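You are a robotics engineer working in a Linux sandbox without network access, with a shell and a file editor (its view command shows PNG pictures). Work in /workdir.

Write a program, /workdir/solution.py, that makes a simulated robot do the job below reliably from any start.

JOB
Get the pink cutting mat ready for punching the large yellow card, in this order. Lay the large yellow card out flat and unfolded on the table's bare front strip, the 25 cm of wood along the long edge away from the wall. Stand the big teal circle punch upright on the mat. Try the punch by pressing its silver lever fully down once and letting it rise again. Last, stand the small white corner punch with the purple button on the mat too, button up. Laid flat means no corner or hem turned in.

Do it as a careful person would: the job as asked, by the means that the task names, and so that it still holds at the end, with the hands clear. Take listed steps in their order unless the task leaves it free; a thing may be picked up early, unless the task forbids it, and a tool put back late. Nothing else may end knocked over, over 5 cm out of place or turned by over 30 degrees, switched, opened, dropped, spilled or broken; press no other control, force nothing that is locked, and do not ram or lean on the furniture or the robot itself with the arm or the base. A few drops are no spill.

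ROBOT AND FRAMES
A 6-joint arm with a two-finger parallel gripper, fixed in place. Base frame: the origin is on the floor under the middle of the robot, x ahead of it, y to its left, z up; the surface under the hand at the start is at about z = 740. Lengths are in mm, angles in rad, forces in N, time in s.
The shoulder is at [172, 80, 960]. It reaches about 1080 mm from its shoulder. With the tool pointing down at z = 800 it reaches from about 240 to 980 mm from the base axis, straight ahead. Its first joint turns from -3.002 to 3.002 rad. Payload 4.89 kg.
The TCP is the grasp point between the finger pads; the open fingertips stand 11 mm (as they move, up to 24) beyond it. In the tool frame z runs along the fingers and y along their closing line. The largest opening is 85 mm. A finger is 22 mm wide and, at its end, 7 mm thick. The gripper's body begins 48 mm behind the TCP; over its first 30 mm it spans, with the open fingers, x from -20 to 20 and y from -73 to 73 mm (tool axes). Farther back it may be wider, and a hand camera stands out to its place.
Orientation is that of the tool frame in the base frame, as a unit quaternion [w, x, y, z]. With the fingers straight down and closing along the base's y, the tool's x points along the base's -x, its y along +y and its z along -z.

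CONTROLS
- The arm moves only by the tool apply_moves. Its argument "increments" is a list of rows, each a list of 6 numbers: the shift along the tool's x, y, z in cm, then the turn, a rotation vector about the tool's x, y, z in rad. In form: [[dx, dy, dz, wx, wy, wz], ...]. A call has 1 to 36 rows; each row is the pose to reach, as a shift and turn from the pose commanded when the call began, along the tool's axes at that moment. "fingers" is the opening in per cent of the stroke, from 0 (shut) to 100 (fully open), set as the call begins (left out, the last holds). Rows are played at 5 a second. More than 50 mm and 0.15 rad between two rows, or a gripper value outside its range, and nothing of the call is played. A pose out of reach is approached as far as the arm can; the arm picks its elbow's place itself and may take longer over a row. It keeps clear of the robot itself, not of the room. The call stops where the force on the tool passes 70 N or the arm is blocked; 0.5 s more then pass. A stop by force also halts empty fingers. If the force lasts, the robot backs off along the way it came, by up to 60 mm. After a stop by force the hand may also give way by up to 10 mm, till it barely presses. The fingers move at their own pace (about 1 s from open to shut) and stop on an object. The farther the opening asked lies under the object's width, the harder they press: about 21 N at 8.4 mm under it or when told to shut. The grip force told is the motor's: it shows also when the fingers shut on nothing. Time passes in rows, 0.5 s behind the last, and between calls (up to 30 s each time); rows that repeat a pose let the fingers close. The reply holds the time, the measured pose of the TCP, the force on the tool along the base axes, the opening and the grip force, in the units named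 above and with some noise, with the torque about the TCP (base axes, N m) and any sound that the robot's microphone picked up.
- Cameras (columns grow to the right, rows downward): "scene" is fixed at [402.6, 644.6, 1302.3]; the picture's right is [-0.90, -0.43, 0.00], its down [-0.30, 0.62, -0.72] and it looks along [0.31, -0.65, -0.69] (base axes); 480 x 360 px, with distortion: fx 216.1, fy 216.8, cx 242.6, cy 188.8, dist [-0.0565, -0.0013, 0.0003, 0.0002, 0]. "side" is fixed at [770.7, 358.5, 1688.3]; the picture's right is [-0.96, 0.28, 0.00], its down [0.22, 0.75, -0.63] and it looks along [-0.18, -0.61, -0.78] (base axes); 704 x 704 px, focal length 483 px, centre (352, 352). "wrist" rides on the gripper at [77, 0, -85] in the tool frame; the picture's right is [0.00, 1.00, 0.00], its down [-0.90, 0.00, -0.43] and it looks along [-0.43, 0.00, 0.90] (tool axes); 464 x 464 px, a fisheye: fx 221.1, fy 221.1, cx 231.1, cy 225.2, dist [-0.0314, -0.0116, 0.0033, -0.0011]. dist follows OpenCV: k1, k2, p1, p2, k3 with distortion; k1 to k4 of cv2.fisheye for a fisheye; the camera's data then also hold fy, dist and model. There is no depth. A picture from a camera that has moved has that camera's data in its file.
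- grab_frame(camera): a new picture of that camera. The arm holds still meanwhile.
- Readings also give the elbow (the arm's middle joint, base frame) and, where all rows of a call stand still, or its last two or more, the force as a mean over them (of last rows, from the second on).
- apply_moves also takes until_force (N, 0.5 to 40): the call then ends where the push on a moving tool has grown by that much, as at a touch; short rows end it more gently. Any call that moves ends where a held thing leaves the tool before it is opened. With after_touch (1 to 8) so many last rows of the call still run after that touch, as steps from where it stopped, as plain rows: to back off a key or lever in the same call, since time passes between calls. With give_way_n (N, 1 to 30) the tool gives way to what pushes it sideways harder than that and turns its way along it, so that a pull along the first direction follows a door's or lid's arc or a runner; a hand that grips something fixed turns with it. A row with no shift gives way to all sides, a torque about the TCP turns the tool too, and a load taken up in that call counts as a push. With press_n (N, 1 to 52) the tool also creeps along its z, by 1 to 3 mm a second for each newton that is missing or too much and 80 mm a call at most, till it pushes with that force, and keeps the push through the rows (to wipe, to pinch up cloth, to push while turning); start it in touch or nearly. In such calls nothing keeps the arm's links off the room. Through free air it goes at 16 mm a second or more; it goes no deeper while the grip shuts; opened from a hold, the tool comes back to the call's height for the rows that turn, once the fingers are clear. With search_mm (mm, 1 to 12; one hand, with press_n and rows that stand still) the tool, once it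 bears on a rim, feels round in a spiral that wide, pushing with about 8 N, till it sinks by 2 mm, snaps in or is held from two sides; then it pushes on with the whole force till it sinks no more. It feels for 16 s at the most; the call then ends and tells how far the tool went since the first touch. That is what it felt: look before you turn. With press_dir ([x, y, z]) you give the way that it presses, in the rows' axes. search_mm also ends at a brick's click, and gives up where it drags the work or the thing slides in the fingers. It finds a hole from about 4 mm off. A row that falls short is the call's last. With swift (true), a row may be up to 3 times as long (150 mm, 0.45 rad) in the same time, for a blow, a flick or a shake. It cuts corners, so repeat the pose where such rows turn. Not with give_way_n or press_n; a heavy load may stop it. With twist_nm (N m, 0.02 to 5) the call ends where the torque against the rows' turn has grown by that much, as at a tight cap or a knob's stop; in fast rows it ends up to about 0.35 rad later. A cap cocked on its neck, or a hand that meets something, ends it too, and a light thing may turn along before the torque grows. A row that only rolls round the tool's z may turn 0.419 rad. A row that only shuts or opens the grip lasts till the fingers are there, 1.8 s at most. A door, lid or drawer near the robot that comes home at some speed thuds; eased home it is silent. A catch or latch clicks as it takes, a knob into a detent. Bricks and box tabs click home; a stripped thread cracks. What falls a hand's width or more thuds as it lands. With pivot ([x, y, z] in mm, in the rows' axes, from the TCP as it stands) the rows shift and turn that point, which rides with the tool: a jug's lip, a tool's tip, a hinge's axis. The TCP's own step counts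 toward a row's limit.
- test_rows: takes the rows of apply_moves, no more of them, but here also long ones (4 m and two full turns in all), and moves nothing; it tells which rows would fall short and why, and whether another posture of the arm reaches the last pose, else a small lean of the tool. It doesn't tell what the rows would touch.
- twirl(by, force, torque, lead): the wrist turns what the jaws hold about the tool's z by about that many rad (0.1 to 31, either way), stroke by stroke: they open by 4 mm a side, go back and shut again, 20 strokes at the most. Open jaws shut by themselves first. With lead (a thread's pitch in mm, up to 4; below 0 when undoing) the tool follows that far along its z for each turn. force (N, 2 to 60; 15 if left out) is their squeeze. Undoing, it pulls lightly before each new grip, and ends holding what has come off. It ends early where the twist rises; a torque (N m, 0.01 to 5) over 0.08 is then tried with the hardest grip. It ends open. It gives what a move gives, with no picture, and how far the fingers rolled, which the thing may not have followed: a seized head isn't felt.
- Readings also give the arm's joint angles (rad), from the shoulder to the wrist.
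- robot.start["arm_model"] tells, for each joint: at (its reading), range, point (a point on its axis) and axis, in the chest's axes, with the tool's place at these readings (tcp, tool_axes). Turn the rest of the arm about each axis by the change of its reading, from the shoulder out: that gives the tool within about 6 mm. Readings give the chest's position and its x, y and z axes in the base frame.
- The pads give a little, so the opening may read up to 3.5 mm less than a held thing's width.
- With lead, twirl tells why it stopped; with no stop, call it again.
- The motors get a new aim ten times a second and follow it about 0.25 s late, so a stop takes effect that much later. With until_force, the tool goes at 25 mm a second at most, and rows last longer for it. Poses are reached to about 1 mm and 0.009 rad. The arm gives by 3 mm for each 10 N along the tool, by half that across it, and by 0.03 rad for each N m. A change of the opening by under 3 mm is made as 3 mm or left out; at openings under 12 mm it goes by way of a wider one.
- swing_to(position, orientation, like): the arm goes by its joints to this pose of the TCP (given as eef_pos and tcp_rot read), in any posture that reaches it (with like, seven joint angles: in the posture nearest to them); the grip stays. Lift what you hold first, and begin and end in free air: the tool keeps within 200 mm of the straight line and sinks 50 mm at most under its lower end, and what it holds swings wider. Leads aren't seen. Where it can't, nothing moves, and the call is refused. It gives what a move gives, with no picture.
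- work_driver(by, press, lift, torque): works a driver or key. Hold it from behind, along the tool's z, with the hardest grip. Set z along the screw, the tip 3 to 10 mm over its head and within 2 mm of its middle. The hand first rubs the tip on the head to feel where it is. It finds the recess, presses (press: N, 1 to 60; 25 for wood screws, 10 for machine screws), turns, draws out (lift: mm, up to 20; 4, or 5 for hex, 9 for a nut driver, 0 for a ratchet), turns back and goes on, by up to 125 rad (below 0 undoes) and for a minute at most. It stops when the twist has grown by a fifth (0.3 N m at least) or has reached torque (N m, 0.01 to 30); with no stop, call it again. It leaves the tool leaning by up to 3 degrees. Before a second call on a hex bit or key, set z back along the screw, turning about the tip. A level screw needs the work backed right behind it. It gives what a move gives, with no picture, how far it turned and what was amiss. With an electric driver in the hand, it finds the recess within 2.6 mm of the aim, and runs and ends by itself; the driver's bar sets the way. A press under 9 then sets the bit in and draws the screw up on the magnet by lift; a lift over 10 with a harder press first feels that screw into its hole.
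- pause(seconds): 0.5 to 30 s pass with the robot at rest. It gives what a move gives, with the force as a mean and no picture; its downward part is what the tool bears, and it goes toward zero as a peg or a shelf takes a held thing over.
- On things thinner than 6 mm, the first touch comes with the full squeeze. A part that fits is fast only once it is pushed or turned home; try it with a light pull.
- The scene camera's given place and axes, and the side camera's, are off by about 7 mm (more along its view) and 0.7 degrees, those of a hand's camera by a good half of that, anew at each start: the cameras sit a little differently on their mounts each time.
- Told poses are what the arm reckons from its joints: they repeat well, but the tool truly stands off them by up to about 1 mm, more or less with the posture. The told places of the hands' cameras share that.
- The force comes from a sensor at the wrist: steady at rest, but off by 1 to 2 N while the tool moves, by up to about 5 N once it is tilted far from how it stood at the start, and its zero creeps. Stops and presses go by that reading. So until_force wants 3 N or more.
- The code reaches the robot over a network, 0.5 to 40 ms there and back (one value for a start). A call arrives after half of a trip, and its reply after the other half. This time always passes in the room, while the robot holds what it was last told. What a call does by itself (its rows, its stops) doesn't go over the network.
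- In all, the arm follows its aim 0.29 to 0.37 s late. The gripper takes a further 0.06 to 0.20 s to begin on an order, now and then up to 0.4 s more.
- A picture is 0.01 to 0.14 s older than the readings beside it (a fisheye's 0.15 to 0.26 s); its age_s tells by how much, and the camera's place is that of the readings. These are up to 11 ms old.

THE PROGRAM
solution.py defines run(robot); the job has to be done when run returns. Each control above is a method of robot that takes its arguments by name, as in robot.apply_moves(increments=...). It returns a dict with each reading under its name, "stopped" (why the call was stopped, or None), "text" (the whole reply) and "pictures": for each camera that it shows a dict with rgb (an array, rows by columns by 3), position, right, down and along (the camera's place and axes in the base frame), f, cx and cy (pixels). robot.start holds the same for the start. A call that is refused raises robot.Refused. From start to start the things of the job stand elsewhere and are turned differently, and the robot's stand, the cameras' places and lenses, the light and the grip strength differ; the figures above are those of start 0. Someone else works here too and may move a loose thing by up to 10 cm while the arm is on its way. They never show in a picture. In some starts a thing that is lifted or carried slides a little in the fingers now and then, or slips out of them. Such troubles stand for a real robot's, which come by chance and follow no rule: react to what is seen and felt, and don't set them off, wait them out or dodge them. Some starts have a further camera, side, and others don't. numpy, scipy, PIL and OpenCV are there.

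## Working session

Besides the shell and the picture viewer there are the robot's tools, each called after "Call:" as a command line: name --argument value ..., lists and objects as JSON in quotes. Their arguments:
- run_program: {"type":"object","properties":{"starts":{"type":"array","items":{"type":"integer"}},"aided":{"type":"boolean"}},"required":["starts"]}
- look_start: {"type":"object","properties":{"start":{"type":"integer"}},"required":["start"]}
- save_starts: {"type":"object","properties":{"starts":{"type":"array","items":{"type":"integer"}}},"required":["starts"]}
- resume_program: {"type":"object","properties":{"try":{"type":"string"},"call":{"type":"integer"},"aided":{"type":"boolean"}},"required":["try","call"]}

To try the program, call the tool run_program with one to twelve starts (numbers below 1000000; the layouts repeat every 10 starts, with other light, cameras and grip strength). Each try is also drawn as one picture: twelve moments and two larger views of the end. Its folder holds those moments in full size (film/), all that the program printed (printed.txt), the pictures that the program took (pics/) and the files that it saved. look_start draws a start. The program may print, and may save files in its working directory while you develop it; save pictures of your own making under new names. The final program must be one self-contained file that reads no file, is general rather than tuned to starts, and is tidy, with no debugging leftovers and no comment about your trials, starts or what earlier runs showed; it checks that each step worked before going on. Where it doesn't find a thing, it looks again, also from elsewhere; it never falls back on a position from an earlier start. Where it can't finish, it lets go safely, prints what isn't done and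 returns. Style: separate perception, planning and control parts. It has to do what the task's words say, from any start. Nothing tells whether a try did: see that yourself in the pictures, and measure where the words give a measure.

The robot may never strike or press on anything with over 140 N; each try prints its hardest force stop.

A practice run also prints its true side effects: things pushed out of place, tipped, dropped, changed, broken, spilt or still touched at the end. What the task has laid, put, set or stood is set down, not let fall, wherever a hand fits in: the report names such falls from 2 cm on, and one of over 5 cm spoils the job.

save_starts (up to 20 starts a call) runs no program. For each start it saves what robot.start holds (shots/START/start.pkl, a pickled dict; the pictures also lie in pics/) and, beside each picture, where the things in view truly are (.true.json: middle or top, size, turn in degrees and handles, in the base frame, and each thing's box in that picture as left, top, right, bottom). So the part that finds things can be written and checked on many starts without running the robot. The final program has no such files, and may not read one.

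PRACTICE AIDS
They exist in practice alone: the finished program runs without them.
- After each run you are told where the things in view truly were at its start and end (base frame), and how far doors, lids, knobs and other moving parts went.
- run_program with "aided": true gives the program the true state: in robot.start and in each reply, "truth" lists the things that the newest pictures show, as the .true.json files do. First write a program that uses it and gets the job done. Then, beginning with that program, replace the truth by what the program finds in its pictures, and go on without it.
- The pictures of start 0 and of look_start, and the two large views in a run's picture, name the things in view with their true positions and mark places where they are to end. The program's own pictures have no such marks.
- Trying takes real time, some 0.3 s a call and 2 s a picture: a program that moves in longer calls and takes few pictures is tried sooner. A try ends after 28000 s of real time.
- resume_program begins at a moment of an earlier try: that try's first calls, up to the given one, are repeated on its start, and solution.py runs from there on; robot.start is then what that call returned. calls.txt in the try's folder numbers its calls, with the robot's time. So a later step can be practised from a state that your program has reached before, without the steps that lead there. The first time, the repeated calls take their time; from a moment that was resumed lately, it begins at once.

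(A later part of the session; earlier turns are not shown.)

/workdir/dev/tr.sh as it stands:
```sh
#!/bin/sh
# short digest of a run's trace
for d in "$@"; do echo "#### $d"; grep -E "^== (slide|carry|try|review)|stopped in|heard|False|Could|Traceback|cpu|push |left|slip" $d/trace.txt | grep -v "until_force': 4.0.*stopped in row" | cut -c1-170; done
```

```bash
cd /workdir && dev/tr.sh runs/024_start* | grep -v "push True\|thud"; echo; grep "find card" runs/024_start210/trace.txt; grep "find card" runs/024_start276/trace.txt
```

```text
#### runs/024_start210
== slide_card call 0
== carry_circle_punch call 36
== try_circle_punch call 76
== carry_corner_punch call 111
== review call 146
Could not see that everything is still in its place: the card is nowhere to be seen.
cpu 12 s, views 48
#### runs/024_start221
== slide_card call 0
== carry_circle_punch call 35
== try_circle_punch call 75
== carry_corner_punch call 111
== review call 152
cpu 12 s, views 43
#### runs/024_start232
== slide_card call 0
== carry_circle_punch call 36
== try_circle_punch call 74
== carry_corner_punch call 112
== review call 155
cpu 11 s, views 46
#### runs/024_start243
== slide_card call 0
  -> card_is_laid False
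== slide_card call 61
== carry_circle_punch call 96
121 t228 apply {'until_force': 6} [693.9, -53.2, 884.1] F [-0.7, 2.1, -12.5] T [-0.32, -0.1, -0.04] gap 25.5 stopped in row 6: the force on the tool changed by as much as
  -> circle_punch_stands False
== carry_circle_punch call 135
   is_still_at False
   is_still_at False
   is_still_at False
   is_still_at False
   is_still_at False
   is_still_at False
   is_still_at False
   is_still_at False
Could not stand the circle punch on the mat: the fingers don't get to the circle punch.
cpu 18 s, views 76
#### runs/024_start254
== slide_card call 0
== carry_circle_punch call 35
== try_circle_punch call 75
== carry_corner_punch call 113
== review call 153
cpu 11 s, views 43
#### runs/024_start265
== slide_card call 0
  -> card_is_laid False
== slide_card call 49
== carry_circle_punch call 84
== try_circle_punch call 124
== carry_corner_punch call 160
== review call 197
cpu 14 s, views 57
#### runs/024_start276
== slide_card call 0
== carry_circle_punch call 36
62 t123 apply {'until_force': 6} [761.4, -220.2, 883.7] F [-0.8, 1.3, -13.9] T [-0.1, -0.13, -0.08] gap 25.6 stopped in row 8: the force on the tool changed by as much as
== try_circle_punch call 74
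== carry_corner_punch call 110
== review call 154
Could not see that everything is still in its place: the card is nowhere to be seen.
cpu 13 s, views 51
#### runs/024_start287
== slide_card call 0
== carry_circle_punch call 35
54 t91 apply {} [1060.3, -71.2, 883.4] F [0.3, -0.1, -0.9] T [0.04, 0.01, 0.03] gap 0.0 stopped in row 9: the held thing left the tool; the commanded pose is now the meas
  -> circle_punch_stands False
== carry_circle_punch call 60
81 t138 apply {'until_force': 6} [991.2, -71.3, 885.4] F [-0.3, -0.3, -0.4] T [0.06, -0.04, 0.05] gap 26.0 stopped in row 5: the force on the tool changed by as much as w
  -> circle_punch_stands False
== carry_circle_punch call 89
== try_circle_punch call 129
== carry_corner_punch call 164
  -> corner_punch_stands False
== carry_corner_punch call 199
== review call 237
cpu 15 s, views 73
#### runs/024_start298
== slide_card call 0
== carry_circle_punch call 36
== try_circle_punch call 80
== carry_corner_punch call 115
== review call 161
cpu 13 s, views 46
#### runs/024_start309
== slide_card call 0
== carry_circle_punch call 35
== try_circle_punch call 75
== carry_corner_punch call 110
147 t281 apply {'until_force': 6} [499.0, -447.5, 793.7] F [-1.18, 1.26, 2.1] T [-0.01, -0.03, 0.03] gap 41.8 stopped in row 17: the force on the tool changed by as much 
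  -> corner_punch_stands False
== carry_corner_punch call 154
176 t330 apply {'until_force': 6} [574.9, -447.1, 794.3] F [2.8, 1.2, 7.4] T [0.41, 0.17, 0.03] gap 41.8 stopped in row 7: the force on the tool changed by as much as was
== review call 183
cpu 12 s, views 55

   find card         v4 q0.96 [ 692.1 -303.6   -2.5] 
   find card         v5 q0.96 [ 692.5 -302.4   -2.5] 
   find card         v6 q0.97 [ 693.5 -302.5   -2.2] 
   find card         v7 q0.98 [ 693.4 -303.5   -2.2] 
   find card         v9 q0.99 [ 693.5 -303.2   -2.5] 
   find card         v10 q0.98 [ 649.9 -300.3   -1.1] 
   find card         v11 q0.99 [ 604.7 -298.4   -0.3] 
   find card         v12 q0.77 [ 354.8 -259.6   -0.2] 
   find card         v13 q0.80 [ 353.8 -260.5    0.1] 
   find card         v38 q0.47 [ 353.9 -260.1    0.2] 
   find card         v39 q0.60 [ 353.8 -260.5    0.3] 
   find card         v40 q0.00 [ 353.8 -260.5    0.1] 
   find card         v41 q0.00 [ 353.8 -260.5    0.1] 
   find card         v42 q0.17 [ 356.3 -258.     1.6] 
   find card         v43 q0.28 [ 353.8 -260.     0.3] 
   find card         v44 q0.00 [ 353.8 -260.5    0.1] 
   find card         v45 q0.56 [ 354.8 -260.5    0.6] 
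   find card         v46 q0.69 [ 353.8 -261.5    0.3] 
   find card         v47 q0.53 [ 352.9 -260.9    0.3] 
   find card         v4 q0.97 [ 743.2 -304.6   -2.2] 
   find card         v5 q0.97 [ 744.  -304.8   -2.2] 
   find card         v6 q0.97 [ 743.8 -304.1   -2. ] 
   find card         v7 q0.98 [ 743.8 -304.1   -2.2] 
   find card         v9 q0.98 [ 743.1 -304.2   -2.2] 
   find card         v10 q0.98 [ 648.4 -312.6   11.2] 
   find card         v11 q0.98 [ 553.7 -324.5   25.9] 
   find card         v12 q0.68 [404.3 -98.6  -0.3] 
   find card         v13 q0.90 [404.5 -99.1  -0.2] 
   find card         v41 q0.61 [ 404.  -100.    -0.2] 
   find card         v42 q0.25 [403.5 -99.5  -0.2] 
   find card         v43 q0.00 [404.5 -99.1  -0.2] 
   find card         v44 q0.00 [404.5 -99.1  -0.2] 
   find card         v45 q0.33 [404.8 -99.4  -0.3] 
   find card         v46 q0.42 [404.5 -99.1  -0.4] 
   find card         v47 q0.00 [404.5 -99.1  -0.2] 
   find card         v48 q0.54 [ 404.9 -100.1   -0.1] 
   find card         v49 q0.10 [ 430.  -113.2    5.1] 
   find card         v50 q0.36 [402.  -99.7  -0.6] 
```

```bash
cd /workdir && awk '/carry_circle_punch/{p=1} p' runs/024_start243/trace.txt | grep -v "find mat\|test_rows" | cut -c1-170 | head -48; echo; awk '/carry_corner_punch/{p=1} /review/{p=0} p' runs/024_start298/trace.txt | grep -v "find mat\|test_rows" | cut -c1-200 | head -48
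```

```text
== carry_circle_punch call 96
== approach call 101
   find circle punch v34 q0.76 [968.6 -67.4  91. ] 
104 t190 apply {'fingers': 75} [833.1, -58.1, 990.2] F [0.22, -0.13, 0.98] T [-0.05, 0.1, -0.01] gap 64.4  
   find circle punch v35 q0.77 [962.9 -65.9  92.7] 
110 t200 apply {'until_force': 4.0} [955.0, -78.9, 893.7] F [-0.27, 1.86, 0.9] T [-0.34, 0.01, -0.05] gap 64.4  
   find circle punch v36 q0.85 [962.8 -63.4  92.7] 
112 t204 apply {'until_force': 4.0} [962.8, -53.4, 843.5] F [-0.45, 1.32, 1.04] T [-0.27, -0.02, -0.05] gap 64.4  
   is_still_at True
  -> approach (array([962.8 , -63.44,   1.62]), array([962.32, -53.33, 843.66,   1.62,   0.42,  -0.15]))
   spot_for_circle_punch [ 648.73 -210.21   -0.  ]
114 t205 pause {'seconds': 0.5} [962.8, -53.4, 843.5] F [-0.51, 1.2, 1.13] T [-0.2, -0.04, -0.04] gap 64.4  
115 t208 apply {'fingers': 0} [963.8, -53.5, 844.1] F [3.62, 1.73, 1.51] T [-0.34, 0.08, -0.08] gap 26.3  
117 t215 apply {'until_force': 6} [899.0, -52.7, 882.5] F [-0.31, 1.58, -12.4] T [-0.32, 0.14, -0.02] gap 25.5  
118 t218 apply {'until_force': 6} [835.8, -53.5, 882.8] F [-0.44, 1.69, -12.52] T [-0.3, 0.0, -0.04] gap 25.5  
119 t222 apply {'until_force': 6} [773.9, -53.7, 882.7] F [-0.54, 1.94, -12.56] T [-0.3, -0.01, -0.04] gap 25.5  
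120 t226 apply {'until_force': 6} [711.0, -53.1, 884.4] F [-0.46, 1.73, -12.16] T [-0.29, -0.03, -0.02] gap 25.5  
121 t228 apply {'until_force': 6} [693.9, -53.2, 884.1] F [-0.7, 2.1, -12.5] T [-0.32, -0.1, -0.04] gap 25.5 stopped in row 6: the force on the tool changed by as much as
122 t232 apply {'until_force': 4.0} [694.0, -53.5, 860.3] F [-0.38, 1.87, -12.14] T [-0.35, 0.01, 0.01] gap 25.5  
123 t233 apply {'until_force': 4.0} [694.2, -53.7, 854.3] F [-0.7, 2.6, -12.0] T [-0.44, -0.02, -0.05] gap 25.5 stopped in row 6: the force on the tool changed by as much
124 t234 pause {'seconds': 0.5} [694.2, -53.6, 854.4] F [-0.46, 2.39, -12.34] T [-0.4, -0.03, -0.02] gap 25.5  
126 t237 pause {'seconds': 0.5} [694.5, -50.8, 852.4] F [0.72, -0.74, -5.26] T [-0.62, 0.11, 0.03] gap 25.5  
128 t240 pause {'seconds': 0.5} [694.5, -50.9, 852.3] F [-1.15, 4.64, 0.62] T [-0.24, 0.45, 0.09] gap 25.5  
129 t244 apply {'fingers': 75} [694.5, -51.3, 852.4] F [-0.38, 1.72, -0.55] T [-0.25, 0.0, -0.01] gap 64.1  
== circle_punch_stands call 130
   find circle punch v38 q0.80 [694.4 -63.8  91.9] 
  -> circle_punch_stands False
== carry_circle_punch call 135
== approach call 140
   find circle punch v43 q0.81 [694.9 -63.2  92. ] 
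143 t267 apply {'fingers': 75} [694.3, -63.6, 990.8] F [-0.39, -0.25, 0.8] T [0.01, -0.07, -0.01] gap 64.1  
   find circle punch v44 q0.83 [694.4 -61.7  92.5] 
148 t276 apply {'until_force': 4.0} [694.6, -73.9, 894.4] F [-0.47, 1.5, 0.86] T [-0.23, -0.04, -0.01] gap 64.1  
   find circle punch v45 q0.82 [693.8 -62.4  93.1] 
150 t280 apply {'until_force': 4.0} [693.5, -51.7, 843.3] F [-1.01, 1.47, 1.13] T [-0.25, -0.13, -0.04] gap 64.1  
   is_still_at False
   find circle punch v47 q0.83 [694.3 -60.9  92.1] 
   find circle punch v48 q0.84 [694.3 -61.4  92.4] 
159 t292 apply {'until_force': 4.0} [695.0, -74.0, 893.9] F [-0.62, 2.16, 1.08] T [-0.37, -0.08, -0.03] gap 64.1  
   find circle punch v49 q0.82 [693.5 -61.9  93.2] 
161 t296 apply {'until_force': 4.0} [693.3, -51.5, 843.3] F [-0.28, 1.81, 0.97] T [-0.27, -0.07, -0.02] gap 64.1  
   is_still_at False
   find circle punch v51 q0.83 [694.4 -61.9  92.4] 
   find circle punch v52 q0.84 [693.8 -60.9  92.1] 
170 t308 apply {'until_force': 4.0} [694.5, -73.5, 893.8] F [-0.52, 1.28, 1.25] T [-0.24, -0.03, 0.0] gap 64.1  
   find circle punch v53 q0.81 [693.9 -62.9  93.3] 
172 t312 apply {'until_force': 4.0} [693.2, -52.5, 844.0] F [-0.67, 1.7, 1.04] T [-0.33, -0.07, -0.01] gap 64.1  
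   is_still_at False

== carry_corner_punch call 115
== approach call 120
   find corner punch v32 q0.87 [ 388.  -323.8 -172.6] 
123 t227 apply {'fingers': 100} [387.6, -323.0, 989.9] F [0.1, -0.01, 0.39] T [0.03, 0.02, 0.0] gap 85.2  
   find corner punch v33 q0.84 [ 388.1 -324.1 -172.6] 
128 t235 apply {'until_force': 4.0} [368.7, -326.9, 827.3] F [-0.11, -0.09, 0.56] T [0.04, -0.05, 0.03] gap 85.2  
   find corner punch v34 q0.79 [ 388.7 -325.  -172.6] 
130 t237 apply {'until_force': 4.0} [367.7, -327.5, 793.8] F [-0.1, 0.3, 4.2] T [0.05, 0.13, -0.07] gap 85.6 stopped in row 10: the force on the tool changed by as much as was asked; the commanded po 
   find corner punch v35 q0.86 [ 337.  -310.8 -173.8] 
   find corner punch v36 q0.83 [ 337.1 -311.6 -173.6] 
138 t250 apply {'until_force': 4.0} [317.2, -314.5, 827.5] F [-0.37, -0.27, 0.69] T [0.03, -0.07, 0.01] gap 85.2  
   find corner punch v37 q0.79 [ 337.1 -311.8 -173.2] 
140 t253 apply {'until_force': 4.0} [316.6, -314.0, 771.2] F [0.09, 0.02, 0.2] T [-0.02, -0.04, 0.0] gap 85.2  
   is_still_at True
  -> approach (array([ 337.08, -311.75,   -3.02]), array([ 317.22, -314.12,  772.  ,   -1.45,    0.  ,    0.  ]))
   spot_for_corner_punch [ 681.93 -319.32   -3.02]
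142 t254 pause {'seconds': 0.5} [316.6, -314.0, 771.3] F [0.13, 0.05, 0.21] T [0.02, -0.01, 0.01] gap 85.2  
143 t258 apply {'fingers': 0} [316.4, -313.8, 771.4] F [-0.45, 0.2, 0.97] T [0.07, -0.06, 0.04] gap 52.0  
145 t261 apply {'until_force': 6} [317.6, -320.3, 790.6] F [-0.31, -0.05, -1.25] T [-0.03, -0.05, -0.02] gap 52.0  
146 t265 apply {'until_force': 6} [385.4, -320.8, 791.2] F [-0.39, -0.31, -1.45] T [0.02, -0.05, -0.04] gap 52.0  
147 t270 apply {'until_force': 6} [455.9, -321.0, 790.7] F [-0.19, -0.14, -1.34] T [0.04, -0.04, 0.0] gap 52.0  
148 t274 apply {'until_force': 6} [524.4, -321.3, 791.0] F [-0.35, -0.16, -1.42] T [0.02, -0.06, 0.01] gap 52.0  
149 t278 apply {'until_force': 6} [592.7, -321.4, 790.3] F [-0.45, -0.2, -1.07] T [-0.01, -0.07, 0.0] gap 52.0  
150 t282 apply {'until_force': 6} [662.3, -322.2, 791.3] F [-0.54, -0.31, -1.4] T [0.03, -0.09, -0.01] gap 52.0  
151 t285 apply {'until_force': 4.0} [662.4, -322.2, 773.7] F [-0.3, -0.2, -1.3] T [0.0, -0.06, 0.02] gap 52.0 stopped in row 12: the force on the tool changed by as much as was asked; the commanded po
152 t286 pause {'seconds': 0.5} [662.5, -322.2, 773.6] F [-0.31, -0.16, -0.97] T [0.02, -0.07, 0.01] gap 52.0  
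154 t288 pause {'seconds': 0.5} [662.4, -322.4, 773.5] F [-0.68, -1.18, 3.2] T [0.1, -0.05, -0.02] gap 52.0  
155 t292 apply {'fingers': 100} [662.4, -322.4, 773.5] F [-0.16, -0.29, 0.71] T [0.02, -0.01, 0.01] gap 85.2  
== corner_punch_stands call 156
   find corner punch v39 q0.81 [ 683.5 -318.6 -172.9] 
  -> corner_punch_stands True
```

```bash
cd /workdir && ls && wc -l src/*.py && cat build.sh && cat src/a_head.py src/b_view.py
```

```text
build.sh
dev
m.png
m2.png
m3.png
m_side0.png
m_side4.png
m_side8.png
pics
runs
shots
solution.py
src
start0
summ.py
  119 src/a_head.py
  121 src/b_view.py
  240 src/c_find.py
  130 src/d_plan.py
  157 src/e_arm.py
  222 src/f_job.py
  989 total
#!/bin/sh
cd /workdir
cat src/[a-f]_*.py > solution.py
[ "$1" = dev ] && cat dev/hook.py >> solution.py
python3 -c "import ast;ast.parse(open('solution.py').read())" && wc -l solution.py
"""Get the cutting mat ready for punching the yellow card.

The card is slid onto the table's front strip under two fingertips, the circle
punch is carried to the mat and tried, and the corner punch is stood beside it.
Everything is found with the wrist camera.

Lengths are in mm, angles in rad and forces in N, all in the robot's base frame.
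A place on the table is (x, y, heading). A pose of the hand is
(x, y, z, heading, pitch, roll), with the fingers straight down at zero pitch and roll.
"""
import itertools

import cv2
import numpy as np
from scipy.spatial.transform import Rotation

TABLE_Z = 740.0
STRIP_WIDTH = 250.0
MAT_SIZE = (310.0, 450.0)           # along and across its heading
MAT_THICKNESS = 2.0
CARD_SIZE = (150.0, 200.0)
CIRCLE_PUNCH_SIZE = (240.0, 100.0)  # with the handle of its drawer
CORNER_PUNCH_SIZE = (100.0, 80.0)
LEVER_PIVOT = np.array([-52.0, 0.0, 76.0])
LEVER_RAISED = np.radians(24)       # the lever is level when fully down


class Trouble(Exception):
    """A step cannot be finished."""


# ----------------------------------------------------------------------------
# Geometry
# ----------------------------------------------------------------------------

FINGERS_DOWN = np.diag([-1.0, 1.0, -1.0])


def wrap(angle, period=2 * np.pi, about=0.0):
    return (angle - about + period / 2) % period - period / 2 + about


def unit(heading):
    return np.array([np.cos(heading), np.sin(heading)])


def tool_axes(pose):
    """The camera looks towards the heading, and a pitch leans the fingertips that way."""
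    return Rotation.from_euler("ZYX", pose[3:] * [1, -1, 1]).as_matrix() @ FINGERS_DOWN


def pose_of(position, axes):
    angles = Rotation.from_matrix(axes @ FINGERS_DOWN).as_euler("ZYX")
    return np.array([*position, *angles * [1, -1, 1]])


def backed(pose, distance):
    """The pose drawn back along the fingers."""
    return pose - [*tool_axes(pose)[:, 2] * distance, 0, 0, 0]


def raised(pose, distance):
    return pose + [0, 0, distance, 0, 0, 0]


def carried(pose, place, new_place):
    """Where the hand is once the thing that it holds has come to a new place."""
    position = to_base(new_place, to_own(place, pose[:2]))
    return np.array([*position, pose[2], pose[3] + new_place[2] - place[2], *pose[4:]])


def carried_place(place, pose, new_pose):
    """Where a held thing is once the hand has come to a new pose."""
    hand, new_hand = pose[[0, 1, 3]], new_pose[[0, 1, 3]]
    return np.array([*to_base(new_hand, to_own(hand, place)), place[2] + new_hand[2] - hand[2]])


def to_base(place, points):
    """Points of a thing's own frame (ahead, left[, up]) in the base frame."""
    points = np.array(points, float)
    c, s = unit(place[2])
    points[..., :2] = points[..., :2] @ np.array([[c, s], [-s, c]]) + place[:2]
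    points[..., 2:] += TABLE_Z
    return points


def to_own(place, points):
    """Points of the table top in a thing's own frame."""
    c, s = unit(place[2])
    return (np.asarray(points, float)[..., :2] - place[:2]) @ np.array([[c, -s], [s, c]])


def distance(a, b):
    """How far apart two places or poses lie on the table."""
    return np.linalg.norm(a[:2] - b[:2])


def outline(size):
    return np.array([[-1, -1], [1, -1], [1, 1], [-1, 1]]) * np.array(size) / 2


def box(*spans):
    return np.array(list(itertools.product(*spans)), float)


def cylinder(ahead, radius, heights):
    return np.array([[ahead + radius * np.cos(a), radius * np.sin(a), h]
                     for a in np.arange(20) * np.pi / 10 for h in heights])


def on_lever(along, beside=0.0, above=0.0, pressed=0.0):
    """A point of the circle punch's lever in the punch's frame, which heads for its handle."""
    c, s = unit(LEVER_RAISED - pressed)
    return LEVER_PIVOT + [along * c - above * s, beside, along * s + above * c]


def fingertip_reach(gap):
    """How far the fingertips stand beyond the TCP at this opening."""
    return 24.0 - 13.0 * (gap / 85.0) ** 2

# ----------------------------------------------------------------------------
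# Perception: pictures
# ----------------------------------------------------------------------------

class View:
    """A picture of the wrist camera, with the place it was taken from."""

    def __init__(self, picture, pose, gap, mount):
        self.picture = picture
        self.rgb = np.asarray(picture["rgb"], np.uint8)
        self.set_mount(mount)
        self.clear = self._clear_pixels(pose, gap)

    def set_mount(self, mount):
        """Correct the told camera by a shift and a turn in its own axes."""
        told = np.column_stack([self.picture[k] for k in ("right", "down", "along")])
        self.position = np.asarray(self.picture["position"], float) + told @ mount[:3]
        self.axes = told @ Rotation.from_rotvec(mount[3:]).as_matrix()

    def project(self, points):
        lens = self.picture
        x, y, z = np.moveaxis((points - self.position) @ self.axes, -1, 0)
        radius = np.hypot(x, y) + 1e-9
        angle = np.minimum(np.arctan2(radius, z), 1.4)
        k = lens["dist"]
        scale = angle * np.polyval([k[3], k[2], k[1], k[0], 1], angle ** 2) / radius
        return np.stack([lens["f"] * x * scale + lens["cx"],
                         lens["fy"] * y * scale + lens["cy"]], -1)

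    def shadow(self, points, height=0.0):
        """Where the lines of sight through these points meet a level plane."""
        sight = points - self.position
        stretch = (TABLE_Z + height - self.position[2]) / np.minimum(sight[..., 2:], -20.0)
        return self.position[:2] + sight[..., :2] * stretch

    def from_above(self, grid, height=0.0):
        """The picture laid onto a level plane, and which cells it shows."""
        pixels = self.project(grid.points(TABLE_Z + height)).astype(np.float32)
        image = cv2.remap(self.rgb, pixels, None, cv2.INTER_LINEAR)
        return image, cv2.remap(self.clear, pixels, None, cv2.INTER_NEAREST) > 0

    def _clear_pixels(self, pose, gap):
        """The pixels inside the lens's circle that the gripper doesn't cover."""
        rows, columns = self.rgb.shape[:2]
        clear = np.zeros((rows, columns), np.uint8)
        cv2.circle(clear, (columns // 2, rows // 2), min(rows, columns) // 2 - 10, 1, -1)
        tip, half = fingertip_reach(gap), gap / 2
        parts = [box((-38, 38), (-25, 0, 25), (-60, -95))]
        for side in (np.array([1, 1, 1]), np.array([1, -1, 1])):
            knuckle = box((-20, 20), (half + 2, half + 34), (tip - 33,))
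            parts.append(box((-12, 12), (half - 1, half + 14), (tip - 40, tip)) * side)
            parts.append(np.vstack([knuckle, box((-20, 20), (5, 75), (-62, -90))]) * side)
        for part in parts:
            corners = np.int32(self.project(part @ tool_axes(pose).T + pose[:3]))
            cv2.fillConvexPoly(clear, cv2.convexHull(corners), 0)
        return cv2.erode(clear, np.ones((9, 9), np.uint8))


class Grid:
    """Square cells over the table; columns run along x and rows along y."""

    def __init__(self, low, high, step):
        self.low, self.step = np.array(low, float), step
        self.shape = tuple(np.int32((np.array(high) - self.low) / step + 1)[::-1])

    def points(self, z):
        rows, columns = np.indices(self.shape)
        flat = self.to_table(np.stack([columns, rows], -1))
        return np.dstack([flat, np.full(self.shape, z)])

    def to_table(self, cells):
        return np.asarray(cells) * self.step + self.low

    def to_cells(self, points):
        return (np.asarray(points)[..., :2] - self.low) / self.step

    def paint(self, canvas, points, value):
        """Fill the convex hull of the points."""
        hull = cv2.convexHull(np.int32(np.round(self.to_cells(points) * 16)))
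        cv2.fillConvexPoly(canvas, hull, value, shift=4)


def calibrate_mount(views):
    """The camera's shift and turn on its mount that make its pictures of the table agree."""
    grid = Grid((250, -750), (950, 200), 2.0)
    points = grid.points(TABLE_Z + MAT_THICKNESS)
    mount, spread = np.zeros(6), np.repeat([4.0, 0.007], 3)
    for blur in (4.0, 4.0, 2.5, 2.5, 1.5, 1.5, 1.5, 1.5):
        layers = []
        for view in views:
            view.set_mount(mount)
            image, seen = view.from_above(grid, MAT_THICKNESS)
            colour = np.sqrt(np.float32(image) + 5)
            tint = cv2.GaussianBlur(colour[..., ::2] / colour[..., 1:2], (0, 0), blur)
            edges = tint - cv2.GaussianBlur(tint, (0, 0), 2 * blur)
            inner = cv2.erode(np.uint8(seen), np.ones((int(8 * blur),) * 2, np.uint8)) > 0
            layers.append((view, edges, inner))
        normal, pull = np.diag(spread ** -2.0), -mount / spread ** 2
        for (a, edges_a, seen_a), (b, edges_b, seen_b) in itertools.combinations(layers, 2):
            slope = np.stack(np.gradient(edges_a + edges_b, axis=(1, 0)), -1) / (2 * grid.step)
            gap = edges_a - edges_b
            contrast = cv2.GaussianBlur((slope ** 2).sum((2, 3)), (0, 0), 2 * blur)
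            misfit = cv2.GaussianBlur((gap ** 2).sum(2), (0, 0), 2 * blur) / (contrast + 1e-12)
            used = seen_a & seen_b & (contrast > (0.002 / blur) ** 2)
            weight = 0.01 / contrast[used] / (1 + misfit[used] / (1.5 * blur) ** 2) ** 2
            rows = slope[used] @ (_drift(a, points[used]) - _drift(b, points[used]))
            normal += np.einsum("n,nci,ncj->ij", weight, rows, rows, optimize=True)
            pull += np.einsum("n,nci,nc->i", weight, rows, gap[used], optimize=True)
        mount = mount + np.linalg.solve(normal, pull)
    for view in views:
        view.set_mount(mount)
    return mount


def _drift(view, points):
    """How these points of the table seem to move with each of the mount's six values."""
    sight = (points - view.position)[:, None]
    moves = np.concatenate([np.broadcast_to(view.axes.T, (len(points), 3, 3)),
                            np.cross(view.axes.T, sight)], axis=1)
    return (moves[..., :2] - moves[..., 2:] * sight[..., :2] / sight[..., 2:]).transpose(0, 2, 1)
```

```bash
cd /workdir && cat src/c_find.py
```

```text
# ----------------------------------------------------------------------------
# Perception: things
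# ----------------------------------------------------------------------------

COLOURS = ("unseen", "other", "wood", "pink", "yellow", "teal", "purple", "grey")
UNSEEN, OTHER, WOOD, PINK, YELLOW, TEAL, PURPLE, GREY = range(len(COLOURS))
HUES = {WOOD: (8, 44, 0.2), YELLOW: (52, 95, 0.1), TEAL: (145, 198, 0.24),
        PURPLE: (235, 280, 0.2), PINK: (288, 352, 0.15)}    # from, to, least saturation


def colour_map(view, grid, height):
    """The colour class of each cell, as the view shows it on a level plane."""
    image, seen = view.from_above(grid, height)
    hue, saturation, _ = cv2.split(cv2.cvtColor(np.float32(image) / 255, cv2.COLOR_RGB2HSV))
    colours = np.where(saturation < 0.2, GREY, OTHER)
    for colour, (low, high, least) in HUES.items():
        colours[(hue > low) & (hue < high) & (saturation > least)] = colour
    return np.uint8(colours * seen)


def finish(rest, **scores):
    """How well each colour class suits a surface."""
    return [0.0] + [scores.get(name, rest) for name in COLOURS[1:]]


GROUND = finish(0, wood=0.5, pink=0.5, teal=-0.5, purple=-0.5, grey=-0.5)
STEEL = finish(-1, grey=1, other=1, teal=0.6)
ENAMEL = finish(-1, teal=2, other=0.3, grey=0)
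SILVER = finish(-1, grey=1, other=0.3, wood=0)
WHITE = finish(-1, grey=1, other=0.3, purple=0)
LILAC = finish(-1, purple=2, other=0.3)
PIED = finish(-1, purple=1, grey=1, other=0.3)


class Shape:
    """A thing as convex parts from the bottom up, each with the finish that it shows."""

    def __init__(self, name, colour, mark, period, least, parts):
        self.name = name
        self.colour, self.mark = colour, mark   # its telling colour and that patch's middle
        self.period = period                    # the turn after which it looks the same
        self.least = least                      # the likeness from which it counts as found
        self.parts = [points for _, points in parts]
        self.scores = np.array([finish(0)] + [scores for scores, _ in parts])
        self.corners = np.vstack(self.parts)
        self.size = np.abs(self.corners[:, :2]).max()


def slab(size, height, rim=0.0):
    return np.column_stack([outline(np.add(size, 2 * rim)), np.full(4, height)])


def circle_punch_shape(pressed):
    def lever_part(*spans):
        return np.array([on_lever(*corner, pressed) for corner in box(*spans)])

    return Shape("circle punch", TEAL, (15, 0, 40), 2 * np.pi, 0.6, [
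        (GROUND, slab((206, 100), 0, 14)),
        (WHITE, box((-120, -102), (-13, 13), (3, 12))),
        (STEEL, box((-102, 104), (-50, 50), (0, 16))),
        (ENAMEL, cylinder(-32, 29, (20, 55))),
        (ENAMEL, box((-10, 48), (-21, 21), (20, 54))),
        (ENAMEL, box((48, 96), (-23, 23), (16, 46))),
        (ENAMEL, box((-60, -45), (-19, 19), (50, 83))),
        (SILVER, lever_part((-5, 85), (-12, 12), (-3, 4))),
        (WHITE, lever_part((85, 150), (-16, 16), (-7, 7)))])


CIRCLE_PUNCH = circle_punch_shape(0.0)
PRESSED_CIRCLE_PUNCH = circle_punch_shape(LEVER_RAISED)
CORNER_PUNCH = Shape("corner punch", PURPLE, (20, 0, 46), 2 * np.pi, 0.58, [
    (GROUND, slab(CORNER_PUNCH_SIZE, 0, 12)),
    (WHITE, box((-50, 50), (-40, 40), (0, 6))),
    (PIED, box((-22, 48), (-40, 40), (6, 10))),
    (WHITE, box((-6, 46), (-32, 32), (10, 30))),
    (LILAC, cylinder(20, 21.5, (30, 46)))])
MAT = Shape("mat", PINK, (0, 0, MAT_THICKNESS), np.pi, 0.72, [
    (finish(0, pink=-1, wood=0.5), slab(MAT_SIZE, MAT_THICKNESS, 20)),
    (finish(0.5, pink=1, wood=-1), slab(MAT_SIZE, MAT_THICKNESS))])
CARD = Shape("card", YELLOW, (0, 0, 1.5), np.pi, 0.7, [
    (finish(0, yellow=-1, wood=1, pink=1), slab(CARD_SIZE, 1.5, 15)),
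    (finish(-1, yellow=1, grey=0, other=0), slab(CARD_SIZE, 1.5))])


class Match:
    """Compares a shape, put near a place, with what a view shows there."""

    def __init__(self, shape, view, near, step):
        self.shape, self.view, self.height = shape, view, shape.mark[2]
        around = np.vstack([to_base([*near[:2], a], shape.corners) for a in np.arange(8) * np.pi / 4])
        shadow = np.clip(view.shadow(around, self.height), near[:2] - 400, near[:2] + 400)
        self.grid = Grid(shadow.min(0) - 30, shadow.max(0) + 30, step)
        self.colours = colour_map(view, self.grid, self.height)

    def tally(self, place):
        """How many cells of each part show each colour class."""
        canvas = np.zeros(self.grid.shape, np.uint8)
        for number, part in enumerate(self.shape.parts, 1):
            self.grid.paint(canvas, self.view.shadow(to_base(place, part), self.height), number)
        parts, colours = self.shape.scores.shape
        return cv2.calcHist([canvas, self.colours], [0, 1], None, [parts, colours], [0, parts, 0, colours])

    def score(self, place):
        return (self.tally(place) * self.shape.scores).sum()

    def likeness(self, place):
        """From 1 for a perfect likeness down; less where much of the thing is unseen."""
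        counts, scores = self.tally(place), self.shape.scores
        most = scores.max(1, keepdims=True) * counts
        return (counts * scores).sum() / max(most[:, 1:].sum(), 0.6 * most.sum(), 1)

    def climb(self, place, steps):
        """The best place that shifts and turns of shrinking size lead to."""
        place, best = np.array(place, float), self.score(place)
        for step in steps:
            for _ in range(12):
                ahead, left = unit(place[2]), unit(place[2] + np.pi / 2)
                moves = step * np.array([[*ahead, 0], [*left, 0], [0, 0, 1 / self.shape.size]])
                trials = place + np.vstack([moves, -moves])
                scores = [self.score(trial) for trial in trials]
                if max(scores) <= best:
                    break
                place, best = trials[np.argmax(scores)], max(scores)
        return place


def colour_patches(shape, view):
    """The middles of the largest patches of the shape's telling colour."""
    grid = Grid((100, -1100), (1250, 600), 3.0)
    mask = np.uint8(colour_map(view, grid, shape.mark[2]) == shape.colour)
    mask = cv2.morphologyEx(mask, cv2.MORPH_OPEN, np.ones((3, 3), np.uint8))
    _, _, stats, middles = cv2.connectedComponentsWithStats(mask)
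    areas = stats[1:, cv2.CC_STAT_AREA] * grid.step ** 2
    return [grid.to_table(middles[1 + k]) for k in np.argsort(-areas)[:6] if areas[k] > 400]


def best_match(shape, view, guess=None):
    """The likeness and the place of what is most like the shape in a view."""
    size, found = shape.size, []
    starts = [] if guess is None else [[guess]]
    for middle in colour_patches(shape, view):
        starts.append([np.array([*middle - shape.mark[0] * unit(a), a])
                       for a in np.arange(0, shape.period, np.pi / 10)])
    for trials in starts:
        match = Match(shape, view, trials[0], size / 30)
        place = max((match.climb(trial, size / np.array([6, 12, 24, 48]))
                     for trial in sorted(trials, key=match.score)[-4:]), key=match.score)
        found.append((Match(shape, view, place, size / 30).likeness(place), place))
    if not found:
        return 0.0, None
    place = max(found, key=lambda entry: entry[0])[1]
    match = Match(shape, view, place, max(size / 100, 1.0))
    place = match.climb(place, (4, 2, 1, 0.5))
    place[2] = wrap(place[2], shape.period, 0.0 if guess is None else guess[2])
    return match.likeness(place), place


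def find(shape, views, guess=None):
    """The shape's place in the view that shows it best, or None."""
    likeness, place = max((best_match(shape, view, guess) for view in views), key=lambda entry: entry[0])
    return place if likeness > shape.least else None


def is_still_at(shape, view, place):
    """Whether a view from close by, which shows only part of the thing, fits this place."""
    match = Match(shape, view, place, max(shape.size / 80, 1.0))
    around = [np.array([*place[:2] + 25 * unit(place[2] + a), place[2]]) for a in np.arange(4) * np.pi / 2]
    return match.likeness(place) > max(shape.least / 2, max(map(match.likeness, around)) - 0.02)


def lever_is_up(view, punch):
    up, down = (Match(shape, view, punch, 1.5).likeness(punch) for shape in (CIRCLE_PUNCH, PRESSED_CIRCLE_PUNCH))
    return up > down


def find_front_edge(views, mat):
    """The table's front edge as a place on it, headed into the table, or None.

    It is the line before the mat along which the tint changes in every view;
    lines on the floor below shift from view to view.
    """
    grid = Grid((0, -900), (600, 300), 2.0)
    contrast, count = np.zeros((2, *grid.shape), np.float32)
    for view in views:
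        image, seen = view.from_above(grid)
        level = cv2.GaussianBlur(np.log(np.float32(image) + 10), (0, 0), sigmaX=1.0, sigmaY=3.0)
        slope = np.gradient((level[..., ::2] - level[..., 1:2]) * [2, 1], axis=1)
        seen = cv2.erode(np.uint8(seen), np.ones((19, 9), np.uint8))
        contrast += seen * np.minimum(np.linalg.norm(slope, axis=2) / 0.03, 1)
        count += seen
    points = grid.points(0)[..., :2]
    used = (count > 0) & (points[..., 0] < to_base(mat, outline(MAT_SIZE))[:, 0].min() - 100)
    if not used.any():
        return None
    points, contrast, count = points[used], contrast[used], count[used]
    best_strength, best = 0.5, None
    for heading in np.radians(np.arange(-15, 15.1, 0.25)):
        depth = points @ unit(heading)
        lines = np.int32((depth - depth.min()) / grid.step + 0.5)
        strength = np.bincount(lines, contrast) / np.maximum(np.bincount(lines, count), 0.5 * np.bincount(lines, count).max())
        if strength.max() > best_strength:
            best_strength = strength.max()
            best = np.array([*(depth.min() + strength.argmax() * grid.step) * unit(heading), heading])
    return best


class Clutter:
    """Whatever lies on the table and the mat, other than the card."""

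    def __init__(self, views, mat, card):
        self.grid = grid = Grid((100, -1000), (1000, 400), 2.0)
        on_mat, near_mat, on_card = np.zeros((3, *grid.shape), np.uint8)
        grid.paint(on_mat, to_base(mat, outline(np.subtract(MAT_SIZE, 12))), 1)
        grid.paint(near_mat, to_base(mat, outline(np.add(MAT_SIZE, 12))), 1)
        grid.paint(on_card, to_base(card, outline(np.add(CARD_SIZE, 20))), 1)
        votes, count = np.zeros((2, *grid.shape))
        for view in views:
            colours = colour_map(view, grid, 1.0)
            bare = ((colours == WOOD) & (on_mat == 0)) | ((colours == PINK) & (near_mat > 0))
            bare |= (colours == OTHER) & (near_mat > on_mat)
            votes += (colours != UNSEEN) & ~bare
            count += colours != UNSEEN
        self.taken = np.uint8((votes > 0.6 * count) & (on_card == 0))
        _, labels, stats, _ = cv2.connectedComponentsWithStats(self.taken)
        self.taken[stats[labels, cv2.CC_STAT_AREA] * grid.step ** 2 < 150] = 0

    def add(self, corners):
        self.grid.paint(self.taken, corners, 1)

    def gaps(self, size, places):
        """How much room a rectangle of this size has at each of these places."""
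        room = cv2.distanceTransform(1 - self.taken, cv2.DIST_L2, 5) * self.grid.step
        ahead, left = box(*(np.linspace(-side / 2, side / 2, int(side / 15) + 1) for side in size)).T
        x, y, heading = np.moveaxis(np.asarray(places, np.float32)[..., None], -2, 0)
        c, s = np.cos(heading), np.sin(heading)
        points = np.stack([x + c * ahead - s * left, y + s * ahead + c * left], -1)
        cells = np.clip(np.int32(self.grid.to_cells(points) + 0.5), 0, np.array(room.shape[::-1]) - 1)
        return room[cells[..., 1], cells[..., 0]].min(-1)
```

```bash
cd /workdir && cat src/d_plan.py src/e_arm.py
```

```text
# ----------------------------------------------------------------------------
# Planning
# ----------------------------------------------------------------------------

SURVEY = np.array([[450, -150, 1090, 0.9, -0.1, 0], [780, -200, 1050, 0, 0.25, 0],
                   [480, -300, 1150, 0, 0.05, 0], [420, -560, 1090, -1.3, 0, 0],
                   [600, -300, 960, -2.4, 0, 0]])
LOOKOUTS = np.vstack([[[750, -500, 1080, -0.6, 0.2, 0], [400, -780, 1050, -1.1, 0.1, 0],
                       [560, 50, 1100, 0.3, 0.1, 0]], SURVEY])
LEAST_ROOM = 15.0       # between the sliding card and anything else
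NEAREST_REACH = 350.0   # from the base's axis, for a hand on the table
LEVER_GRASPS = ((68, LEVER_RAISED, 0.0), (68, 0.63, 0.2),     # along the lever, pitch, drawback
                (92, -0.17, 0.32), (92, -0.35, 0.36), (92, -0.55, 0.46))


def lookouts_over(place):
    """Two poses from which the camera sees this place, turned differently."""
    reach, bearing = np.linalg.norm(place[:2]), np.arctan2(place[1], place[0])
    pitch = np.clip((reach - 700) / 1000, 0, 0.3)
    spot = max(reach - 500 * pitch, 420) * unit(bearing)
    return [np.array([*spot, TABLE_Z + 250, bearing, pitch, 0]),
            np.array([*spot, TABLE_Z + 310, bearing - 1.2, 0.4 * pitch, pitch])]


def lies_on_strip(card, edge):
    depths = to_own(edge, to_base(card, outline(CARD_SIZE)))[:, 0]
    return depths.min() > 25 and depths.max() < STRIP_WIDTH - 20


def stands_on_mat(place, size, mat):
    corners = to_own(mat, to_base(place, outline(size)))
    return (np.abs(corners) < np.array(MAT_SIZE) / 2 - 12).all()


def before_mat(edge, mat, depths, offsets, headings):
    """Places at these depths from the front edge and offsets from the mat's middle."""
    places = box(depths, to_own(edge, mat)[1] + offsets, headings)
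    places[:, :2] = to_base(edge, places[:, :2])
    return places[np.linalg.norm(places[:, :2], axis=1) > NEAREST_REACH]


def card_ways(card, edge, mat, clutter):
    """The best ways for the card to the strip: the least room on each, and its two legs' ends."""
    square = wrap(edge[2], np.pi, card[2])
    bends = before_mat(edge, mat, np.arange(175, 430, 50), np.arange(-150, 151, 25),
                       square + np.arange(-2, 3) * 0.45)
    ways = []
    for goal in before_mat(edge, mat, [STRIP_WIDTH / 2], np.arange(-200, 201, 40), [square]):
        places = np.concatenate([np.linspace(card, bends, 14, axis=1), np.linspace(bends, goal, 14, axis=1)], 1)
        room = clutter.gaps(CARD_SIZE, places)
        steps = np.linalg.norm(np.diff(places, axis=1) * [1, 1, 150], axis=2)
        costs = (steps * (1 + (np.maximum(45 - room[:, 1:], 0) / 10) ** 2)).sum(1)
        costs += 5 * np.maximum(45 - room[:, -1], 0)
        best = costs.argmin()
        least = room[best, 1:][steps[best].cumsum() > 60].min(initial=room[best, -1])
        ways.append((costs[best], least, [bends[best], goal]))
    return [way[1:] for way in sorted(ways, key=lambda way: way[0])]


def roomiest(places, size, clutter, wanted, enough):
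    """The place with enough room that lies nearest to the wanted one."""
    room = np.minimum(clutter.gaps(size, places), enough)
    return places[np.argmax(room - 0.03 * np.linalg.norm(places[:, :2] - wanted[:2], axis=1))]


def spot_aside(corner_punch, edge, mat, clutter):
    """A place on the strip for the corner punch, out of the card's way."""
    offsets = np.array([-500, -450, -400, -350, 350, 400])
    places = before_mat(edge, mat, [STRIP_WIDTH / 2], offsets, [corner_punch[2]])
    return roomiest(places, (130, 130), clutter, corner_punch, 40)


def spot_for_circle_punch(pose, punch, mat, clutter):
    """A place along the mat's heading that leaves the hand facing away from the robot."""
    heading = wrap(mat[2], np.pi, punch[2] - pose[3])
    places = np.array([[*to_base(mat, [0, offset]), heading] for offset in range(-140, 141, 10)])
    return roomiest(places, CIRCLE_PUNCH_SIZE, clutter, to_base(mat, [0, 40]), 50)


def spot_for_corner_punch(corner_punch, mat, clutter):
    places = box(np.arange(-60, 61, 20), np.arange(-130, 131, 10), [corner_punch[2]])
    places[:, :2] = to_base(mat, places[:, :2])
    return roomiest(places, CORNER_PUNCH_SIZE, clutter, to_base(mat, [-20, -120]), 60)


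def dogleg(place, goal, first_heading):
    """A way that first runs along a heading without turning, then square to it."""
    along = unit(first_heading)
    return [np.array([*place[:2] + along * (along @ (goal[:2] - place[:2])), place[2]]), goal]


def card_touches(card):
    """The open fingertips over the card, one over each of its halves."""
    return [np.array([*card[:2], TABLE_Z + 50, wrap(card[2], np.pi, -0.3), 0, 0])]


def corner_punch_grasps(punch):
    """The fingers before and behind its head, clear of the button."""
    heading = wrap(punch[2] + np.pi / 2, np.pi, -0.8)
    return [np.array([*to_base(punch, [20, 0, 32]), heading, 0, 0])]


def circle_punch_grasps(punch):
    """Grasps on the lever's sides, the best first.

    The punch hangs level from fingers that are square to the lever over its centre of mass.
    Where the arm doesn't reach that, they lean more, or take the front of the handle.
    """
    heading = wrap(punch[2], np.pi, 0.1)
    sense = np.sign(np.cos(heading - punch[2]))
    outward = -np.sign(np.sin(heading - np.arctan2(punch[1], punch[0])))
    ranked = sorted((drawback + roll, along, sense * pitch, outward * roll)
                    for along, pitch, drawback in LEVER_GRASPS for roll in (0.0, 0.15, 0.3, 0.45))
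    return [np.array([*to_base(punch, on_lever(along)), heading, *lean]) for _, along, *lean in ranked]


def lever_stroke(punch, facing=0.0):
    """The poses of the shut fingers on the lever's handle, from raised to a little past down."""
    heading = wrap(punch[2], np.pi, facing)
    poses = []
    for pressed in np.linspace(0, LEVER_RAISED + 0.1, 21):
        tcp = on_lever(133, 0, 7, pressed) + [-11, 0, MAT_THICKNESS + fingertip_reach(0)]
        poses.append([*to_base(punch, tcp), heading, 0, 0])
    return np.array(poses)


def at_height(stroke, z):
    return np.array([np.interp(-z, -stroke[:, 2], column) for column in stroke.T])


# ----------------------------------------------------------------------------
# Control
# ----------------------------------------------------------------------------

TRAVEL_Z = TABLE_Z + 215.0          # over everything that stands on the table
FAST, SLOW, CREEP = 230.0, 50.0, 10.0     # mm a second
TOUCH, MOST_PUSH = 4.0, 56.0
STIFFNESS = 3.3                     # of the arm, in N for each mm
TRIES = 8


class Arm:
    """Straight moves of the hand, and its latest readings."""

    def __init__(self, robot):
        self.robot = robot
        self._read(robot.start)

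    def _read(self, reply):
        w, x, y, z = reply["tcp_rot"]
        self.axes = Rotation.from_quat([x, y, z, w]).as_matrix()
        self.pose = pose_of(reply["eef_pos"], self.axes)
        self.gap = reply["finger_gap"]
        self.force = np.array(reply.get("mean force", reply["force"]))
        self.stopped = bool(reply["stopped"])

    def _rows(self, poses):
        shifts = [self.axes.T @ (pose[:3] - self.pose[:3]) / 10 for pose in poses]
        turns = [Rotation.from_matrix(self.axes.T @ tool_axes(pose)).as_rotvec() for pose in poses]
        return np.hstack([shifts, turns]).tolist()

    def can_reach(self, poses):
        return "would fall short" not in self.robot.test_rows(increments=self._rows(poses))

    def play(self, poses, **options):
        """Go through the poses, five a second, and come to rest."""
        rows = self._rows([*poses] + [poses[-1]] * 3)
        self._read(self.robot.apply_moves(increments=rows, **options))

    def move(self, goal, speed=FAST, **options):
        """Go straight to a pose; False if the hand was stopped or fell short."""
        change = goal - self.pose
        rows = max(np.linalg.norm(change[:3]) / (speed / 5),
                   np.linalg.norm(change[3:]) / min(speed / 800, 0.125))
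        poses = np.linspace(self.pose, goal, int(rows) + 2)[1:]
        for part in np.array_split(poses, np.ceil(len(poses) / 20)):
            self.play(part, **options)
            if self.stopped:
                return False
        return np.linalg.norm(goal[:3] - self.pose[:3]) < 8

    def travel(self, goal):
        """Go to a pose over the things on the table; False if it is out of reach."""
        legs = [goal]
        if goal[2] < TRAVEL_Z:
            legs.insert(0, raised(goal, TRAVEL_Z - goal[2]))
        if self.pose[2] < TRAVEL_Z - 5:
            legs.insert(0, raised(self.pose, TRAVEL_Z - self.pose[2]))
        for leg in legs:
            arrived = self.move(leg)
            if self.stopped:
                raise Trouble("the arm met something on its way")
        return arrived

    def grip(self, opening):
        self._read(self.robot.apply_moves(increments=[[0.0] * 6] * 8, fingers=opening))

    def weigh(self):
        """The steady force on the hand."""
        self._read(self.robot.pause(seconds=0.5))
        return self.force

    def lower(self, z, unladen):
        """Lower what the hand holds, to this height at most, until the table bears it.

        A thing that hangs askew pushes sideways as it tips level, and the hand goes along.
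        """
        self.move(raised(self.pose, z - self.pose[2]), CREEP, until_force=TOUCH)
        for _ in range(25):
            *sideways, up = self.weigh() - unladen
            if up > -1.0 or self.pose[2] < z:
                return
            push = np.linalg.norm(sideways)
            slant = 0.9 * np.array(sideways) / push if push > 0.8 else (0, 0)
            self.move(self.pose + max(-up / STIFFNESS, 1.0) * np.array([*slant, -1, 0, 0, 0]), CREEP)

    def push_down(self, stroke, bottom):
        """Push along a stroke that should end at this height; whether the hand met a stop."""
        unladen, stalls = self.weigh()[2], 0
        for _ in range(40):
            z, push = self.pose[2], self.force[2]
            step = 2.5 if z < bottom + 9 else 6.0
            self.move(at_height(stroke, z - step), step ** 2 / 2)
            stalls += z < bottom + 4 and z - self.pose[2] < 0.4 * step and self.force[2] > push + 2
            if stalls == 2 or self.stopped or self.force[2] - unladen > MOST_PUSH:
                return True
            if self.pose[2] < bottom - 8:
                break
        return False


class Scout:
    """Takes the camera to where it can find things."""

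    def __init__(self, arm):
        self.arm = arm
        self.mount = None
        self.last_seen = {}

    def look(self):
        picture = self.arm.robot.grab_frame(camera="wrist")["pictures"]["wrist"]
        return View(picture, self.arm.pose, self.arm.gap, np.zeros(6) if self.mount is None else self.mount)

    def look_from(self, pose):
        self.arm.travel(pose)
        return self.look()

    def survey(self):
        """Views of the whole table; the first ones also calibrate the camera."""
        views = [self.look_from(pose) for pose in SURVEY]
        if self.mount is None:
            self.mount = calibrate_mount(views)
        for shape in (MAT, CARD, CIRCLE_PUNCH, CORNER_PUNCH):
            self.spot(shape, views)
        return views

    def spot(self, shape, views):
        """The thing's place in these views, or None."""
        place = find(shape, views, self.last_seen.get(shape))
        if place is not None:
            self.last_seen[shape] = place
        return place

    def locate(self, shape):
        """The thing's place, looked for where it last was and then all over the table."""
        near = lookouts_over(self.last_seen[shape]) if shape in self.last_seen else []
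        for pose in [*near, *LOOKOUTS]:
            place = self.spot(shape, [self.look_from(pose)])
            if place is not None:
                return place
        raise Trouble(f"the {shape.name} is nowhere to be seen")

    def front_edge(self, views, mat):
        more = (self.look_from(pose) for pose in LOOKOUTS)
        while (edge := find_front_edge(views, mat)) is None:
            views = [*views, next(more, None)]
            if views[-1] is None:
                raise Trouble("the table's front edge is nowhere to be seen")
        return edge

    def inspect_mat(self):
        """The mat's place and what lies on it."""
        mat = self.locate(MAT)
        views = [self.look(), self.look_from(lookouts_over(mat)[1])]
        return mat, Clutter(views, mat, self.last_seen[CARD])
```

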